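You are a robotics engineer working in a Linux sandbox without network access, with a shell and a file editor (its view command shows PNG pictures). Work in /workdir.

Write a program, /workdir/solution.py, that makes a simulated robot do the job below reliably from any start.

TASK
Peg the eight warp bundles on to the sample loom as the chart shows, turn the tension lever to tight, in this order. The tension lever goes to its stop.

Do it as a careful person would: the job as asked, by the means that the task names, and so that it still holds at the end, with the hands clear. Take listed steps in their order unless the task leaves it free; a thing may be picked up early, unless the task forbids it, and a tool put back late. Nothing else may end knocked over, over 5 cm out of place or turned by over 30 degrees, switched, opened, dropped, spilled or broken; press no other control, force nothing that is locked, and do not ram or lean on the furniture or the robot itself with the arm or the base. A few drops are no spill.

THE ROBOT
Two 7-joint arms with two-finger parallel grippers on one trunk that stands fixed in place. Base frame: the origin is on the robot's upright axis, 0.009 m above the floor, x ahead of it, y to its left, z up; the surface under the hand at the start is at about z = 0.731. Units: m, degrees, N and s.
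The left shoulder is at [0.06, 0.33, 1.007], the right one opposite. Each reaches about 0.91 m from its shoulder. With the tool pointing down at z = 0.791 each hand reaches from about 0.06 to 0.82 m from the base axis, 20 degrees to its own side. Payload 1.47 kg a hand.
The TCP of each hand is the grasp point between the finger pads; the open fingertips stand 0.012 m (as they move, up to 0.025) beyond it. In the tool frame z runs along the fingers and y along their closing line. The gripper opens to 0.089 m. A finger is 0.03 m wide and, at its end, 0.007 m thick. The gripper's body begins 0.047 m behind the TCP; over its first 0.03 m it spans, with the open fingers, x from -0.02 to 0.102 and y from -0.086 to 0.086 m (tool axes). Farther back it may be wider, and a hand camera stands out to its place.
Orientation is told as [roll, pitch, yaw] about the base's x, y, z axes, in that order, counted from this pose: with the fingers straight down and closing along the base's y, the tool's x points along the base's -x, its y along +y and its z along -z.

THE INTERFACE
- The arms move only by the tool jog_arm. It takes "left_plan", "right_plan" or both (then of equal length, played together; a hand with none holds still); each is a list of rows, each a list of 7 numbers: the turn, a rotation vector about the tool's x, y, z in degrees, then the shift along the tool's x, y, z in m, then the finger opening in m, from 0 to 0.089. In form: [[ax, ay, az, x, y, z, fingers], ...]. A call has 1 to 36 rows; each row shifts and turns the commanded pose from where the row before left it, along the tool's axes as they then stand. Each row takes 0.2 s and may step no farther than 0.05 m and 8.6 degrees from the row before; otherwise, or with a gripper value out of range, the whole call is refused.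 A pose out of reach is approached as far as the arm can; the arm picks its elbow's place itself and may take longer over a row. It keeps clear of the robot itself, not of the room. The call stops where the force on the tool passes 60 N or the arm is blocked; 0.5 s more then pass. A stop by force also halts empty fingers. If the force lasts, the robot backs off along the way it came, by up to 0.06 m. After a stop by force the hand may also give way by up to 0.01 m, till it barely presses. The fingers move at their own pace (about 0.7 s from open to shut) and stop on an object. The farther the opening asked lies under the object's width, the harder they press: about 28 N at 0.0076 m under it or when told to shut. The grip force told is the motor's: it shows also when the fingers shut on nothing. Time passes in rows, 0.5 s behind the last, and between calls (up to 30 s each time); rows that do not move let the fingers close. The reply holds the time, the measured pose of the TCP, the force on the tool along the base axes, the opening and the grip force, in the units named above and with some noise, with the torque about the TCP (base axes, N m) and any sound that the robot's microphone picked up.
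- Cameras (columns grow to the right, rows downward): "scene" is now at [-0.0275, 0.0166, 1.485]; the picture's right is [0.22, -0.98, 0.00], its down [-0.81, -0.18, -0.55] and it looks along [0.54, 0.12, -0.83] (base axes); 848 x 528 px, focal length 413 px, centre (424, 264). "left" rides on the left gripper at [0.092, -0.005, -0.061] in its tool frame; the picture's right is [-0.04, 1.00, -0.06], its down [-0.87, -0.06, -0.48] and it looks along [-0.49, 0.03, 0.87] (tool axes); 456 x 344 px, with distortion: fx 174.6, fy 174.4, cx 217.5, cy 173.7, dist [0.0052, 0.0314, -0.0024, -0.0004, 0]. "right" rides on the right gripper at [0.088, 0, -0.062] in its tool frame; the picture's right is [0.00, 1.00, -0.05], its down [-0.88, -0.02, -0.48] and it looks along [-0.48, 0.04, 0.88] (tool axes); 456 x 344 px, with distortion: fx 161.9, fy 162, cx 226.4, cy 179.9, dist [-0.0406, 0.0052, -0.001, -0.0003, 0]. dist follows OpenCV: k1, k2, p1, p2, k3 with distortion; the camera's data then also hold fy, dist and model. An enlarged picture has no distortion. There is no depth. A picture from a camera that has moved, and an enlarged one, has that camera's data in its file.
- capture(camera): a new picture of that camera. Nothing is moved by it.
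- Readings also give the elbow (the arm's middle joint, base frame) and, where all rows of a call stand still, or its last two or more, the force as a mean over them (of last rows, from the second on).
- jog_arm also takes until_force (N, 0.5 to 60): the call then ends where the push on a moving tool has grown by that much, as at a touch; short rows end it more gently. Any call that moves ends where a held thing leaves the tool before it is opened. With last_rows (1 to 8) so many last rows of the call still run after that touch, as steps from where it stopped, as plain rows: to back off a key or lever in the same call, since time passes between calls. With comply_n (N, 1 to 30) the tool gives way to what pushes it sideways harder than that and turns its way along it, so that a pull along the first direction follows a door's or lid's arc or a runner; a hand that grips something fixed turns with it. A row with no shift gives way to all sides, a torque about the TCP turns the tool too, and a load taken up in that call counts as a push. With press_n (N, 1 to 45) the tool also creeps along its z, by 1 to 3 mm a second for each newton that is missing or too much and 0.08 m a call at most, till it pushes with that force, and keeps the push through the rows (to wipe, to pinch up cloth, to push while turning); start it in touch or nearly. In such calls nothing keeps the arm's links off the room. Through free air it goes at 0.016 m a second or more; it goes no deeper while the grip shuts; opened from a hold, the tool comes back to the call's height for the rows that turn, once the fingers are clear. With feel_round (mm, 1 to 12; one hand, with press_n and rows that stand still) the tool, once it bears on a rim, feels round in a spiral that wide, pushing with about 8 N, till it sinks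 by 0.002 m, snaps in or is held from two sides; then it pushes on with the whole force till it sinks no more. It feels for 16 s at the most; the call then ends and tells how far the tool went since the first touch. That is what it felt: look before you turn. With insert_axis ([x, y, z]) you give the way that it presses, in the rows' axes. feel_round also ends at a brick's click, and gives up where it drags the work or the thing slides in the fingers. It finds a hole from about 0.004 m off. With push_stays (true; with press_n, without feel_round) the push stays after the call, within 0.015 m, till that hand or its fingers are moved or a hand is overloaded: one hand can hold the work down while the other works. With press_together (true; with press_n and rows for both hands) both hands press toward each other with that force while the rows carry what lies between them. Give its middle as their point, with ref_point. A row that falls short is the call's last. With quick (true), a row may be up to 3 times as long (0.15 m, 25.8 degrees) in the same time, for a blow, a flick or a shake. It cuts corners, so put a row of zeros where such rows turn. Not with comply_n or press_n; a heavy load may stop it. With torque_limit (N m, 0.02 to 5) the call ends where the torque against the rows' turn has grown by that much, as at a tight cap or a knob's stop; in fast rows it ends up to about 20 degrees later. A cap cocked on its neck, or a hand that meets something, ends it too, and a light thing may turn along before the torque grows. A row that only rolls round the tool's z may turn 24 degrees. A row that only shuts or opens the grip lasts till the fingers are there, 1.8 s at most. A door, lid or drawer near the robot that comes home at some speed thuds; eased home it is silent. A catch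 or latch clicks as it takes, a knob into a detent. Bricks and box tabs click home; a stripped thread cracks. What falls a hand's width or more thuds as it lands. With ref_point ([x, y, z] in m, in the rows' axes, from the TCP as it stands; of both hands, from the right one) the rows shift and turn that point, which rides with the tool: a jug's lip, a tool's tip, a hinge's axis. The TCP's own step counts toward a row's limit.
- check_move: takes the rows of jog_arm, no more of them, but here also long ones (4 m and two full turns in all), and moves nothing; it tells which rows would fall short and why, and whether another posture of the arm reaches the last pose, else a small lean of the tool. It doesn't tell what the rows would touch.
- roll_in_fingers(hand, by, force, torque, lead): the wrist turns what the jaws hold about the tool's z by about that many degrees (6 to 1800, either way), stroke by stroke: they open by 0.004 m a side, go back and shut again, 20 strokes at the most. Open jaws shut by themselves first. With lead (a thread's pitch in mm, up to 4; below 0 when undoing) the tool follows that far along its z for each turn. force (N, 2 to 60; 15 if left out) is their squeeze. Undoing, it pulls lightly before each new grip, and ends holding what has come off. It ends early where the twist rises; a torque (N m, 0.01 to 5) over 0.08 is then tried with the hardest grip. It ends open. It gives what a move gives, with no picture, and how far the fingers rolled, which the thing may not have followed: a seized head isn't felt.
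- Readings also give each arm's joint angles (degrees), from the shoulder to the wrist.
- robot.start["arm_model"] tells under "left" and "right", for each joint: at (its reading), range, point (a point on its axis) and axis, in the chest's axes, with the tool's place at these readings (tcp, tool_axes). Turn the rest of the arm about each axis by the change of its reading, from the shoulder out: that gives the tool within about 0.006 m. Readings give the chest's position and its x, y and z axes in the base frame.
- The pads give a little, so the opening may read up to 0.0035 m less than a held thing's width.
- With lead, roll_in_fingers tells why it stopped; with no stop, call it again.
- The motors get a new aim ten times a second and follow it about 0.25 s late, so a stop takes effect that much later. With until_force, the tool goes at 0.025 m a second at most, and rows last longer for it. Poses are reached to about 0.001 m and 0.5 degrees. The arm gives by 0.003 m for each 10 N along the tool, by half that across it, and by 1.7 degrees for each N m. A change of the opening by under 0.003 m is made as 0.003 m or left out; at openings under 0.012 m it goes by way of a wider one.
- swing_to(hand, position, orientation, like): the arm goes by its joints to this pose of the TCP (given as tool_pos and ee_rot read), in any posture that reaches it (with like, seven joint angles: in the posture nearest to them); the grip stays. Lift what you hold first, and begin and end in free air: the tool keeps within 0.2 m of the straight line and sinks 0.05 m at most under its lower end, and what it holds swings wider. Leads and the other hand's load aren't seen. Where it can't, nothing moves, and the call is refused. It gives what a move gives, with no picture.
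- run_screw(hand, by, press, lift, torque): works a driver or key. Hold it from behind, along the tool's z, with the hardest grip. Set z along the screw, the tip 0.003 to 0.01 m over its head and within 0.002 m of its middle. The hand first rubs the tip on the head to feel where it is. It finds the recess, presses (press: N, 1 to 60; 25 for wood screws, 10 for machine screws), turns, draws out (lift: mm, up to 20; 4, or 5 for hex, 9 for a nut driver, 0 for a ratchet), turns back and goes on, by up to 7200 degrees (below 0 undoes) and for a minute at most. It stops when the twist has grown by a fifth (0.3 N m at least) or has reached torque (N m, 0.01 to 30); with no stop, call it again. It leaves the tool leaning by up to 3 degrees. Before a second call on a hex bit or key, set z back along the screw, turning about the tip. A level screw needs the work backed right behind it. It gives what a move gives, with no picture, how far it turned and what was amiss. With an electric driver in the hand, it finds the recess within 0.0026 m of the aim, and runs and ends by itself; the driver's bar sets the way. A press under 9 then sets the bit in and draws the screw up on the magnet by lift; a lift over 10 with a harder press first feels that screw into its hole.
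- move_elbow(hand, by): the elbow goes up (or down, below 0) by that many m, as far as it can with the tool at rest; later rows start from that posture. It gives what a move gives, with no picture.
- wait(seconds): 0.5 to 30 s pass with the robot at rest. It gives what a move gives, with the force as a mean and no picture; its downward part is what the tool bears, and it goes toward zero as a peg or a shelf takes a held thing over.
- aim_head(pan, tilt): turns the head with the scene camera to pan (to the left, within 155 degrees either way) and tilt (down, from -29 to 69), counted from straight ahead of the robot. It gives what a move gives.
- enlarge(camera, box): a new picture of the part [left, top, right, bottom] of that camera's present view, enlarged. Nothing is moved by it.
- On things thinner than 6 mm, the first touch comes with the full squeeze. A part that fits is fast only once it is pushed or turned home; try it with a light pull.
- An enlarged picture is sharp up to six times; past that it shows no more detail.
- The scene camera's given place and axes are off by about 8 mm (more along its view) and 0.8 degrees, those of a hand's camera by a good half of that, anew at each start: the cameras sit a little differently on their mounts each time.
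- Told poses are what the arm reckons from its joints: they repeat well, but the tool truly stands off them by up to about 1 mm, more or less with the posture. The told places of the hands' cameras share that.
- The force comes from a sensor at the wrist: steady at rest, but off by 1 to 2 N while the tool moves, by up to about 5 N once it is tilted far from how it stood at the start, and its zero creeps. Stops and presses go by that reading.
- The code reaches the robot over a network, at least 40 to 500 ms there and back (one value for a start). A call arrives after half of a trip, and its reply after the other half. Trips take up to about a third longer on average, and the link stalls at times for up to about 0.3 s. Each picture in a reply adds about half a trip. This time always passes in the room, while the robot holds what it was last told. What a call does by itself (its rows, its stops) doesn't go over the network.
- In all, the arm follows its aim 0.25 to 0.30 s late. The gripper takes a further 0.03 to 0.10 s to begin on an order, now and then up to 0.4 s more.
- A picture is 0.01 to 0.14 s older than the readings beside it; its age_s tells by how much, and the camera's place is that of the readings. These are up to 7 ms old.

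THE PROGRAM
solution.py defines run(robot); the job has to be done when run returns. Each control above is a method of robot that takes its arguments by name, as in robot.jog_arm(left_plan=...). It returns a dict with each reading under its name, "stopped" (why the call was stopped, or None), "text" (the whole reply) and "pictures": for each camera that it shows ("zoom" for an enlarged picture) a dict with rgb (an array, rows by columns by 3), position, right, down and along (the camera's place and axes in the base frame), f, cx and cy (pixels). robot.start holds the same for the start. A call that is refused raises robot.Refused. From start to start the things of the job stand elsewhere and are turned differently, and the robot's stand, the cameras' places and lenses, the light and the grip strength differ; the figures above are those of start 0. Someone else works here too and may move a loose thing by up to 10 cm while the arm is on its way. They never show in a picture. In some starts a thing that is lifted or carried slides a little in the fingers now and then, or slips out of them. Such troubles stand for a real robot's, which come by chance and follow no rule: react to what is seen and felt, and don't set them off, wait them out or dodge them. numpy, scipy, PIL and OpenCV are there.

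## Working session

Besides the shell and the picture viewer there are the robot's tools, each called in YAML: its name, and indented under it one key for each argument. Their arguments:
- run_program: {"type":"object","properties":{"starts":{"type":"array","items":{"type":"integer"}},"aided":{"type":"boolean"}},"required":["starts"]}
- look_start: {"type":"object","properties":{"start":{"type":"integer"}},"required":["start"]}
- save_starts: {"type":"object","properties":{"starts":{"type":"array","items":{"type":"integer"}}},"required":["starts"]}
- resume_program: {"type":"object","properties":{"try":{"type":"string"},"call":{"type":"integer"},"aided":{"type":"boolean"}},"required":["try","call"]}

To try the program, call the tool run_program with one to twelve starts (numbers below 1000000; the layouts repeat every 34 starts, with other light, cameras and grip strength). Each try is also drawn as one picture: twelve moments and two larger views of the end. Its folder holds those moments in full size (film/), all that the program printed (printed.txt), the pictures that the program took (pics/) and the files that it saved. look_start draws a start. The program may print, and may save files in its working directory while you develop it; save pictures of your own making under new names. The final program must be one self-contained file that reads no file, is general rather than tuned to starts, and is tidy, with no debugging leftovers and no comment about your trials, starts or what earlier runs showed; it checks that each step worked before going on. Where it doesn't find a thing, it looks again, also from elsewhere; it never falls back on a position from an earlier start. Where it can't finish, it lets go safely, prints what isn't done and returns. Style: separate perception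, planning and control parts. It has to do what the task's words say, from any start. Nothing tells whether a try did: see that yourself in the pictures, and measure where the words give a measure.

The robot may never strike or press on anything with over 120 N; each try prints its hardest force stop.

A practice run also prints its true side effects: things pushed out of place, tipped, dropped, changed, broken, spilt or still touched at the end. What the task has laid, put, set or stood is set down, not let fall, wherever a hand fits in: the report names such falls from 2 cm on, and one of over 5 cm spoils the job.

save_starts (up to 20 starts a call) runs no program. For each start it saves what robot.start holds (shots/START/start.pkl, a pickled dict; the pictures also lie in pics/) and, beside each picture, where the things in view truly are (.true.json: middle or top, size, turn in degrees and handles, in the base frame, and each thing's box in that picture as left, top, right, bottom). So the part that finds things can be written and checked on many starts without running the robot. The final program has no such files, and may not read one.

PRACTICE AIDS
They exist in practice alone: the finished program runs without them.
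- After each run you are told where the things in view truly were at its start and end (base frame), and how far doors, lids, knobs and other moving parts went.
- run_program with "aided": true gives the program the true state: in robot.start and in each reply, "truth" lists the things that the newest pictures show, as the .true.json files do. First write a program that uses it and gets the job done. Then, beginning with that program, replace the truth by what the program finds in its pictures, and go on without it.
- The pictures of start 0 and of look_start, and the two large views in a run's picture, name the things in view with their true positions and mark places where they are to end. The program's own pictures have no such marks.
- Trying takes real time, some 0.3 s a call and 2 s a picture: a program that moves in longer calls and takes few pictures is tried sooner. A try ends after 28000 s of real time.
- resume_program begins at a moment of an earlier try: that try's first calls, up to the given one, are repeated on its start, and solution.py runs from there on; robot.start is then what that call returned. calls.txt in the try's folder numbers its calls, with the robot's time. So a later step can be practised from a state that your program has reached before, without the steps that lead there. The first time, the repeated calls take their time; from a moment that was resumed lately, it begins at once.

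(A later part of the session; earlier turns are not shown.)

run_program:
  starts: [80,73,89,90,91,103,104,106,108,110,111]

```text
start 80: the program ran to its end; ended at 1874 s after 1134 calls; force stops 0; side effects: none; picture: runs/032_start80/film.png
truly, at the start (base frame, m): warp bundle middle [0.437, 0.403, 0.749]; warp peg middle [0.426, 0.396, 0.753], turned -139.0 degrees; warp peg middle [0.512, 0.43, 0.753], turned 81.0 degrees; warp bundle middle [0.27, -0.229, 0.753]; warp peg middle [0.234, -0.236, 0.747], turned -145.0 degrees; warp peg middle [0.246, -0.188, 0.747], turned 87.0 degrees; warp bundle middle [0.483, 0.474, 0.75]; warp peg middle [0.378, 0.437, 0.753], turned 135.0 degrees; warp peg middle [0.589, 0.477, 0.747], turned -8.0 degrees; warp bundle middle [0.413, -0.265, 0.748]; warp peg middle [0.337, -0.321, 0.753], turned -43.0 degrees; warp peg middle [0.481, -0.235, 0.753], turned 0.0 degrees; warp bundle middle [0.385, 0.525, 0.744]; warp peg middle [0.287, 0.574, 0.747], turned 111.0 degrees; warp peg middle [0.484, 0.48, 0.753], turned 88.0 degrees; warp bundle middle [0.42, -0.436, 0.742]
truly, at the end (base frame, m): warp bundle middle [0.428, 0.166, 0.816]; warp peg middle [0.547, 0.163, 0.824], turned 67.0 degrees; warp peg middle [0.308, 0.169, 0.824], turned -10.0 degrees; warp bundle middle [0.427, 0.136, 0.816]; warp peg middle [0.307, 0.139, 0.824], turned -120.0 degrees; warp peg middle [0.546, 0.134, 0.824], turned -142.0 degrees; warp bundle middle [0.426, 0.106, 0.817]; warp peg middle [0.546, 0.103, 0.824], turned -15.0 degrees; warp peg middle [0.307, 0.109, 0.824], turned -106.0 degrees; warp bundle middle [0.426, 0.076, 0.816]; warp peg middle [0.545, 0.073, 0.824], turned -48.0 degrees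; warp peg middle [0.306, 0.079, 0.824], turned -108.0 degrees; warp bundle middle [0.425, 0.046, 0.815]; warp peg middle [0.305, 0.049, 0.824], turned -105.0 degrees; warp peg middle [0.544, 0.043, 0.824], turned -141.0 degrees; warp bundle middle [0.424, 0.016, 0.816]
1134 All bundles are pegged on as the chart shows, and the lever is at tight.

start 73: the program ran to its end; ended at 1780 s after 1070 calls; force stops 0; side effects: none; picture: runs/032_start73/film.png
truly, at the start (base frame, m): warp bundle middle [0.595, 0.366, 0.745]; warp peg middle [0.483, 0.38, 0.746], turned -145.0 degrees; warp bundle middle [0.514, -0.209, 0.74]; warp peg middle [0.522, -0.09, 0.74], turned 140.0 degrees; warp peg middle [0.514, -0.328, 0.747], turned -59.0 degrees; warp bundle middle [0.605, 0.48, 0.745]; warp peg middle [0.512, 0.498, 0.746], turned 140.0 degrees; warp peg middle [0.702, 0.473, 0.74], turned -168.0 degrees; warp bundle middle [0.64, -0.323, 0.737]; warp peg middle [0.648, -0.316, 0.74], turned 31.0 degrees; warp peg middle [0.654, -0.279, 0.74], turned 168.0 degrees; warp bundle middle [0.459, 0.521, 0.743]; warp peg middle [0.515, 0.589, 0.74], turned -10.0 degrees; warp peg middle [0.38, 0.494, 0.74], turned -76.0 degrees; warp bundle middle [0.468, -0.377, 0.734]; warp peg middle [0.354, -0.358, 0.74], turned -176.0 degrees
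truly, at the end (base frame, m): warp bundle middle [0.515, 0.208, 0.809]; warp peg middle [0.634, 0.195, 0.817], turned 99.0 degrees; warp bundle middle [0.512, 0.179, 0.81]; warp peg middle [0.393, 0.192, 0.817], turned -142.0 degrees; warp peg middle [0.631, 0.165, 0.817], turned 68.0 degrees; warp bundle middle [0.508, 0.149, 0.808]; warp peg middle [0.627, 0.135, 0.817], turned -138.0 degrees; warp peg middle [0.389, 0.162, 0.816], turned -53.0 degrees; warp bundle middle [0.505, 0.119, 0.81]; warp peg middle [0.386, 0.133, 0.817], turned 30.0 degrees; warp peg middle [0.623, 0.105, 0.818], turned 68.0 degrees; warp bundle middle [0.501, 0.089, 0.808]; warp peg middle [0.382, 0.103, 0.816], turned -142.0 degrees; warp peg middle [0.62, 0.075, 0.817], turned -119.0 degrees; warp bundle middle [0.498, 0.059, 0.808]; warp peg middle [0.616, 0.046, 0.817], turned 159.0 degrees
1070 All bundles are pegged on as the chart shows, and the lever is at tight.

start 89: the program ran to its end; ended at 1926 s after 1228 calls; force stops 0; side effects: none; picture: runs/032_start89/film.png
truly, at the start (base frame, m): warp bundle middle [0.456, 0.368, 0.744]; warp peg middle [0.461, 0.395, 0.764], turned 57.0 degrees; warp peg middle [0.492, 0.39, 0.748], turned 148.0 degrees; warp bundle middle [0.588, -0.312, 0.748]; warp peg middle [0.477, -0.316, 0.748], turned 133.0 degrees; warp peg middle [0.685, -0.265, 0.742], turned -103.0 degrees; warp bundle middle [0.451, 0.571, 0.737]; warp peg middle [0.465, 0.564, 0.742], turned 63.0 degrees; warp peg middle [0.474, 0.597, 0.742], turned -47.0 degrees; warp bundle middle [0.551, -0.163, 0.744]; warp peg middle [0.489, -0.1, 0.742], turned 86.0 degrees; warp peg middle [0.622, -0.136, 0.742], turned 70.0 degrees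; warp bundle middle [0.594, 0.412, 0.749]; warp peg middle [0.616, 0.313, 0.742], turned -168.0 degrees; warp peg middle [0.614, 0.522, 0.742], turned 70.0 degrees; warp bundle middle [0.523, -0.33, 0.742]
truly, at the end (base frame, m): warp bundle middle [0.474, 0.171, 0.811]; warp peg middle [0.355, 0.159, 0.819], turned 166.0 degrees; warp peg middle [0.593, 0.183, 0.819], turned -44.0 degrees; warp bundle middle [0.477, 0.141, 0.81]; warp peg middle [0.358, 0.129, 0.819], turned 140.0 degrees; warp peg middle [0.596, 0.153, 0.819], turned -21.0 degrees; warp bundle middle [0.48, 0.111, 0.811]; warp peg middle [0.599, 0.123, 0.819], turned 105.0 degrees; warp peg middle [0.361, 0.099, 0.819], turned 44.0 degrees; warp bundle middle [0.483, 0.081, 0.81]; warp peg middle [0.602, 0.093, 0.819], turned 174.0 degrees; warp peg middle [0.364, 0.07, 0.819], turned 68.0 degrees; warp bundle middle [0.486, 0.051, 0.81]; warp peg middle [0.367, 0.04, 0.819], turned 81.0 degrees; warp peg middle [0.605, 0.063, 0.819], turned 20.0 degrees; warp bundle middle [0.489, 0.022, 0.811]
62 Setback: the fingers did not get hold.
642 Setback: the bundle is caught on something.
935 Setback: the fingers met something on their way down.
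1228 All bundles are pegged on as the chart shows, and the lever is at tight.

start 90: the program ran to its end; ended at 1968 s after 1067 calls; force stops 0; side effects: none; picture: runs/032_start90/film.png
truly, at the start (base frame, m): warp bundle middle [0.54, 0.398, 0.762]; warp peg middle [0.425, 0.415, 0.763], turned 90.0 degrees; warp peg middle [0.657, 0.395, 0.757], turned -56.0 degrees; warp bundle middle [0.522, -0.244, 0.762]; warp peg middle [0.456, -0.272, 0.763], turned -119.0 degrees; warp peg middle [0.619, -0.239, 0.757], turned 172.0 degrees; warp bundle middle [0.484, 0.554, 0.757]; warp peg middle [0.544, 0.565, 0.761], turned 154.0 degrees; warp peg middle [0.484, 0.595, 0.757], turned 97.0 degrees; warp bundle middle [0.517, -0.166, 0.762]; warp peg middle [0.418, -0.2, 0.763], turned -58.0 degrees; warp peg middle [0.617, -0.186, 0.757], turned -10.0 degrees; warp bundle middle [0.403, 0.429, 0.762]; warp peg middle [0.298, 0.418, 0.757], turned 9.0 degrees; warp peg middle [0.501, 0.443, 0.763], turned 61.0 degrees; warp bundle middle [0.546, -0.118, 0.76]
truly, at the end (base frame, m): warp bundle middle [0.467, 0.234, 0.826]; warp peg middle [0.587, 0.231, 0.834], turned 47.0 degrees; warp peg middle [0.347, 0.237, 0.834], turned 73.0 degrees; warp bundle middle [0.466, 0.204, 0.826]; warp peg middle [0.347, 0.207, 0.834], turned 69.0 degrees; warp peg middle [0.586, 0.201, 0.834], turned 104.0 degrees; warp bundle middle [0.466, 0.174, 0.827]; warp peg middle [0.346, 0.177, 0.835], turned 44.0 degrees; warp peg middle [0.585, 0.171, 0.834], turned -164.0 degrees; warp bundle middle [0.465, 0.144, 0.826]; warp peg middle [0.345, 0.147, 0.835], turned -77.0 degrees; warp peg middle [0.584, 0.141, 0.834], turned -76.0 degrees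; warp bundle middle [0.464, 0.114, 0.826]; warp peg middle [0.345, 0.117, 0.834], turned 168.0 degrees; warp peg middle [0.583, 0.111, 0.835], turned 105.0 degrees; warp bundle middle [0.463, 0.084, 0.825]
1035 Setback: the lever went back from its stop.
1067 All bundles are pegged on as the chart shows, and the lever is at tight.

start 91: the program ran to its end; ended at 1791 s after 980 calls; force stops 0; side effects: none; picture: runs/032_start91/film.png
truly, at the start (base frame, m): warp bundle middle [0.575, 0.323, 0.752]; warp peg middle [0.5, 0.273, 0.745], turned -157.0 degrees; warp peg middle [0.684, 0.327, 0.745], turned 173.0 degrees; warp bundle middle [0.524, -0.338, 0.75]; warp peg middle [0.409, -0.306, 0.751], turned 60.0 degrees; warp peg middle [0.632, -0.378, 0.745], turned 163.0 degrees; warp bundle middle [0.552, 0.499, 0.744]; warp peg middle [0.556, 0.517, 0.748], turned 40.0 degrees; warp peg middle [0.577, 0.551, 0.745], turned 110.0 degrees; warp bundle middle [0.534, -0.266, 0.75]; warp peg middle [0.435, -0.252, 0.751], turned 129.0 degrees; warp peg middle [0.641, -0.243, 0.745], turned 172.0 degrees; warp bundle middle [0.513, 0.269, 0.74]; warp peg middle [0.436, 0.26, 0.745], turned 147.0 degrees; warp peg middle [0.591, 0.255, 0.745], turned -92.0 degrees; warp bundle middle [0.42, -0.289, 0.751]
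truly, at the end (base frame, m): warp bundle middle [0.502, 0.184, 0.815]; warp peg middle [0.621, 0.178, 0.824], turned -16.0 degrees; warp peg middle [0.382, 0.19, 0.822], turned -45.0 degrees; warp bundle middle [0.5, 0.154, 0.815]; warp peg middle [0.381, 0.16, 0.823], turned -5.0 degrees; warp peg middle [0.62, 0.148, 0.822], turned -13.0 degrees; warp bundle middle [0.499, 0.124, 0.815]; warp peg middle [0.618, 0.118, 0.823], turned 46.0 degrees; warp peg middle [0.379, 0.13, 0.823], turned 11.0 degrees; warp bundle middle [0.497, 0.094, 0.814]; warp peg middle [0.378, 0.1, 0.822], turned -48.0 degrees; warp peg middle [0.617, 0.088, 0.823], turned -64.0 degrees; warp bundle middle [0.496, 0.064, 0.814]; warp peg middle [0.615, 0.058, 0.822], turned 75.0 degrees; warp peg middle [0.376, 0.07, 0.822], turned -44.0 degrees; warp bundle middle [0.494, 0.034, 0.813]
980 All bundles are pegged on as the chart shows, and the lever is at tight.

start 103: the program ran to its end; ended at 1692 s after 1092 calls; force stops 0; side effects: none; picture: runs/032_start103/film.png
truly, at the start (base frame, m): warp bundle middle [0.478, 0.448, 0.739]; warp peg middle [0.416, 0.471, 0.744], turned 61.0 degrees; warp peg middle [0.531, 0.511, 0.744], turned 11.0 degrees; warp bundle middle [0.629, -0.243, 0.748]; warp peg middle [0.571, -0.257, 0.744], turned 33.0 degrees; warp peg middle [0.729, -0.234, 0.738], turned 116.0 degrees; warp bundle middle [0.448, 0.361, 0.734]; warp peg middle [0.333, 0.372, 0.738], turned 169.0 degrees; warp peg middle [0.565, 0.353, 0.738], turned -42.0 degrees; warp bundle middle [0.586, -0.243, 0.741]; warp peg middle [0.608, -0.329, 0.738], turned -71.0 degrees; warp peg middle [0.609, -0.219, 0.744], turned -14.0 degrees;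 warp bundle middle [0.54, 0.388, 0.737]; warp peg middle [0.422, 0.409, 0.745], turned 129.0 degrees; warp peg middle [0.656, 0.355, 0.739], turned 30.0 degrees; warp bundle middle [0.551, -0.163, 0.743]
truly, at the end (base frame, m): warp bundle middle [0.498, 0.258, 0.807]; warp peg middle [0.379, 0.244, 0.815], turned -70.0 degrees; warp peg middle [0.617, 0.271, 0.816], turned 98.0 degrees; warp bundle middle [0.502, 0.228, 0.807]; warp peg middle [0.62, 0.242, 0.815], turned -98.0 degrees; warp peg middle [0.383, 0.214, 0.815], turned -50.0 degrees; warp bundle middle [0.505, 0.198, 0.806]; warp peg middle [0.624, 0.212, 0.815], turned 172.0 degrees; warp peg middle [0.386, 0.184, 0.815], turned 87.0 degrees; warp bundle middle [0.508, 0.168, 0.807]; warp peg middle [0.39, 0.155, 0.816], turned -40.0 degrees; warp peg middle [0.627, 0.182, 0.815], turned -170.0 degrees; warp bundle middle [0.512, 0.139, 0.806]; warp peg middle [0.63, 0.152, 0.816], turned -125.0 degrees; warp peg middle [0.393, 0.125, 0.815], turned 31.0 degrees; warp bundle middle [0.515, 0.109, 0.807]
1092 All bundles are pegged on as the chart shows, and the lever is at tight.

start 104: the program ran to its end; ended at 1936 s after 1147 calls; force stops 0; side effects: none; picture: runs/032_start104/film.png
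truly, at the start (base frame, m): warp bundle middle [0.562, 0.382, 0.76]; warp peg middle [0.453, 0.383, 0.761], turned -81.0 degrees; warp peg middle [0.672, 0.378, 0.755], turned 98.0 degrees; warp bundle middle [0.611, -0.245, 0.76]; warp peg middle [0.506, -0.28, 0.761], turned -104.0 degrees; warp peg middle [0.718, -0.227, 0.755], turned 167.0 degrees; warp bundle middle [0.564, 0.533, 0.761]; warp peg middle [0.509, 0.485, 0.761], turned -98.0 degrees; warp peg middle [0.668, 0.546, 0.755], turned -79.0 degrees; warp bundle middle [0.605, -0.067, 0.75]; warp peg middle [0.496, -0.095, 0.755], turned -83.0 degrees; warp peg middle [0.719, -0.048, 0.755], turned 32.0 degrees; warp bundle middle [0.565, 0.614, 0.75]; warp peg middle [0.544, 0.644, 0.755], turned 73.0 degrees; warp peg middle [0.561, 0.569, 0.756], turned -126.0 degrees; warp bundle middle [0.553, -0.245, 0.758]
truly, at the end (base frame, m): warp bundle middle [0.517, 0.226, 0.823]; warp peg middle [0.636, 0.236, 0.831], turned 81.0 degrees; warp peg middle [0.398, 0.216, 0.832], turned -130.0 degrees; warp bundle middle [0.52, 0.196, 0.823]; warp peg middle [0.4, 0.187, 0.832], turned 9.0 degrees; warp peg middle [0.639, 0.206, 0.831], turned 21.0 degrees; warp bundle middle [0.522, 0.167, 0.823]; warp peg middle [0.641, 0.176, 0.831], turned 134.0 degrees; warp peg middle [0.403, 0.157, 0.831], turned -41.0 degrees; warp bundle middle [0.525, 0.137, 0.823]; warp peg middle [0.644, 0.147, 0.831], turned 110.0 degrees; warp peg middle [0.405, 0.127, 0.831], turned 19.0 degrees; warp bundle middle [0.527, 0.107, 0.823]; warp peg middle [0.408, 0.097, 0.831], turned -162.0 degrees; warp peg middle [0.646, 0.117, 0.831], turned 22.0 degrees; warp bundle middle [0.529, 0.077, 0.823]
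1147 All bundles are pegged on as the chart shows, and the lever is at tight.

start 106: the simulator could not run this start; take another

start 108: the program ran to its end; ended at 1502 s after 925 calls; force stops 0; side effects: none; picture: runs/032_start108/film.png
truly, at the start (base frame, m): warp bundle middle [0.487, 0.422, 0.754]; warp peg middle [0.37, 0.405, 0.755], turned -16.0 degrees; warp peg middle [0.598, 0.428, 0.749], turned 121.0 degrees; warp bundle middle [0.371, -0.239, 0.755]; warp peg middle [0.358, -0.352, 0.749], turned 119.0 degrees; warp peg middle [0.386, -0.125, 0.755], turned -41.0 degrees; warp bundle middle [0.329, 0.452, 0.76]; warp peg middle [0.312, 0.358, 0.749], turned 87.0 degrees; warp peg middle [0.388, 0.477, 0.755], turned -30.0 degrees; warp bundle middle [0.525, -0.192, 0.755]; warp peg middle [0.405, -0.199, 0.755], turned -67.0 degrees; warp peg middle [0.637, -0.192, 0.749], turned -134.0 degrees; warp bundle middle [0.445, 0.422, 0.754]; warp peg middle [0.36, 0.459, 0.755], turned -179.0 degrees; warp peg middle [0.473, 0.448, 0.755], turned 100.0 degrees; warp bundle middle [0.414, -0.233, 0.749]
truly, at the end (base frame, m): warp bundle middle [0.442, 0.258, 0.818]; warp peg middle [0.561, 0.266, 0.827], turned 168.0 degrees; warp peg middle [0.323, 0.25, 0.826], turned 47.0 degrees; warp bundle middle [0.444, 0.228, 0.818]; warp peg middle [0.325, 0.22, 0.826], turned -67.0 degrees; warp peg middle [0.563, 0.237, 0.827], turned 173.0 degrees; warp bundle middle [0.446, 0.198, 0.819]; warp peg middle [0.327, 0.19, 0.827], turned 136.0 degrees; warp peg middle [0.565, 0.206, 0.826], turned -11.0 degrees; warp bundle middle [0.448, 0.168, 0.818]; warp peg middle [0.329, 0.16, 0.827], turned 47.0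 degrees; warp peg middle [0.567, 0.176, 0.827], turned -86.0 degrees; warp bundle middle [0.45, 0.138, 0.818]; warp peg middle [0.331, 0.13, 0.826], turned -66.0 degrees; warp peg middle [0.569, 0.147, 0.827], turned 79.0 degrees; warp bundle middle [0.452, 0.109, 0.818]
924 All bundles are pegged on as the chart shows, and the lever is at tight.

start 110: the program ran to its end; ended at 1590 s after 915 calls; force stops 0; side effects: none; picture: runs/032_start110/film.png
truly, at the start (base frame, m): warp bundle middle [0.494, 0.385, 0.756]; warp peg middle [0.485, 0.382, 0.756], turned 168.0 degrees; warp peg middle [0.571, 0.359, 0.75], turned 58.0 degrees; warp bundle middle [0.564, -0.274, 0.756]; warp peg middle [0.455, -0.291, 0.756], turned 149.0 degrees; warp peg middle [0.65, -0.308, 0.75], turned 132.0 degrees; warp bundle middle [0.458, 0.376, 0.755]; warp peg middle [0.529, 0.322, 0.75], turned 50.0 degrees; warp peg middle [0.435, 0.385, 0.759], turned -157.0 degrees; warp bundle middle [0.541, -0.241, 0.756]; warp peg middle [0.435, -0.284, 0.756], turned -174.0 degrees; warp peg middle [0.657, -0.223, 0.75], turned -87.0 degrees; warp bundle middle [0.491, 0.367, 0.757]; warp peg middle [0.401, 0.371, 0.756], turned 109.0 degrees; warp peg middle [0.604, 0.389, 0.75], turned 76.0 degrees; warp bundle middle [0.602, -0.336, 0.752]
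truly, at the end (base frame, m): warp bundle middle [0.425, 0.207, 0.819]; warp peg middle [0.306, 0.194, 0.828], turned 68.0 degrees; warp peg middle [0.544, 0.219, 0.828], turned 86.0 degrees; warp bundle middle [0.428, 0.177, 0.819]; warp peg middle [0.309, 0.165, 0.828], turned 51.0 degrees; warp peg middle [0.547, 0.189, 0.828], turned 173.0 degrees; warp bundle middle [0.431, 0.147, 0.82]; warp peg middle [0.55, 0.159, 0.828], turned 73.0 degrees; warp peg middle [0.312, 0.135, 0.828], turned 88.0 degrees; warp bundle middle [0.434, 0.117, 0.819]; warp peg middle [0.315, 0.105, 0.828], turned 170.0 degrees; warp peg middle [0.553, 0.129, 0.827], turned -9.0 degrees; warp bundle middle [0.437, 0.087, 0.819]; warp peg middle [0.318, 0.075, 0.828], turned -165.0 degrees; warp peg middle [0.556, 0.099, 0.828], turned -8.0 degrees; warp bundle middle [0.44, 0.057, 0.82]
915 All bundles are pegged on as the chart shows, and the lever is at tight.

start 111: the program ran to its end; ended at 2005 s after 1216 calls; force stops 0; side effects: none; picture: runs/032_start111/film.png
truly, at the start (base frame, m): warp bundle middle [0.542, 0.381, 0.744]; warp peg middle [0.44, 0.418, 0.744], turned -180.0 degrees; warp peg middle [0.651, 0.364, 0.738], turned 137.0 degrees; warp bundle middle [0.649, -0.284, 0.747]; warp peg middle [0.697, -0.339, 0.738], turned 149.0 degrees; warp peg middle [0.681, -0.286, 0.738], turned 60.0 degrees; warp bundle middle [0.548, 0.482, 0.744]; warp peg middle [0.45, 0.449, 0.744], turned -161.0 degrees; warp peg middle [0.652, 0.507, 0.738], turned 179.0 degrees; warp bundle middle [0.574, -0.231, 0.744]; warp peg middle [0.463, -0.265, 0.744], turned 33.0 degrees; warp peg middle [0.684, -0.224, 0.738], turned 167.0 degrees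; warp bundle middle [0.499, 0.285, 0.733]; warp peg middle [0.439, 0.289, 0.738], turned 97.0 degrees; warp peg middle [0.603, 0.283, 0.738], turned 34.0 degrees; warp bundle middle [0.562, -0.165, 0.739]
truly, at the end (base frame, m): warp bundle middle [0.491, 0.206, 0.807]; warp peg middle [0.371, 0.201, 0.815], turned -75.0 degrees; warp peg middle [0.61, 0.211, 0.815], turned -42.0 degrees; warp bundle middle [0.492, 0.176, 0.806]; warp peg middle [0.373, 0.171, 0.815], turned -169.0 degrees; warp peg middle [0.611, 0.182, 0.815], turned 123.0 degrees; warp bundle middle [0.493, 0.146, 0.807]; warp peg middle [0.613, 0.152, 0.815], turned 109.0 degrees; warp peg middle [0.374, 0.141, 0.815], turned -80.0 degrees; warp bundle middle [0.495, 0.116, 0.807]; warp peg middle [0.375, 0.111, 0.815], turned -74.0 degrees; warp peg middle [0.614, 0.122, 0.816], turned 85.0 degrees; warp bundle middle [0.496, 0.086, 0.807]; warp peg middle [0.616, 0.092, 0.815], turned -101.0 degrees; warp peg middle [0.377, 0.081, 0.815], turned 117.0 degrees; warp bundle middle [0.498, 0.056, 0.807]
636 Setback: the pegs did not go into their holes.
1216 All bundles are pegged on as the chart shows, and the lever is at tight.
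```

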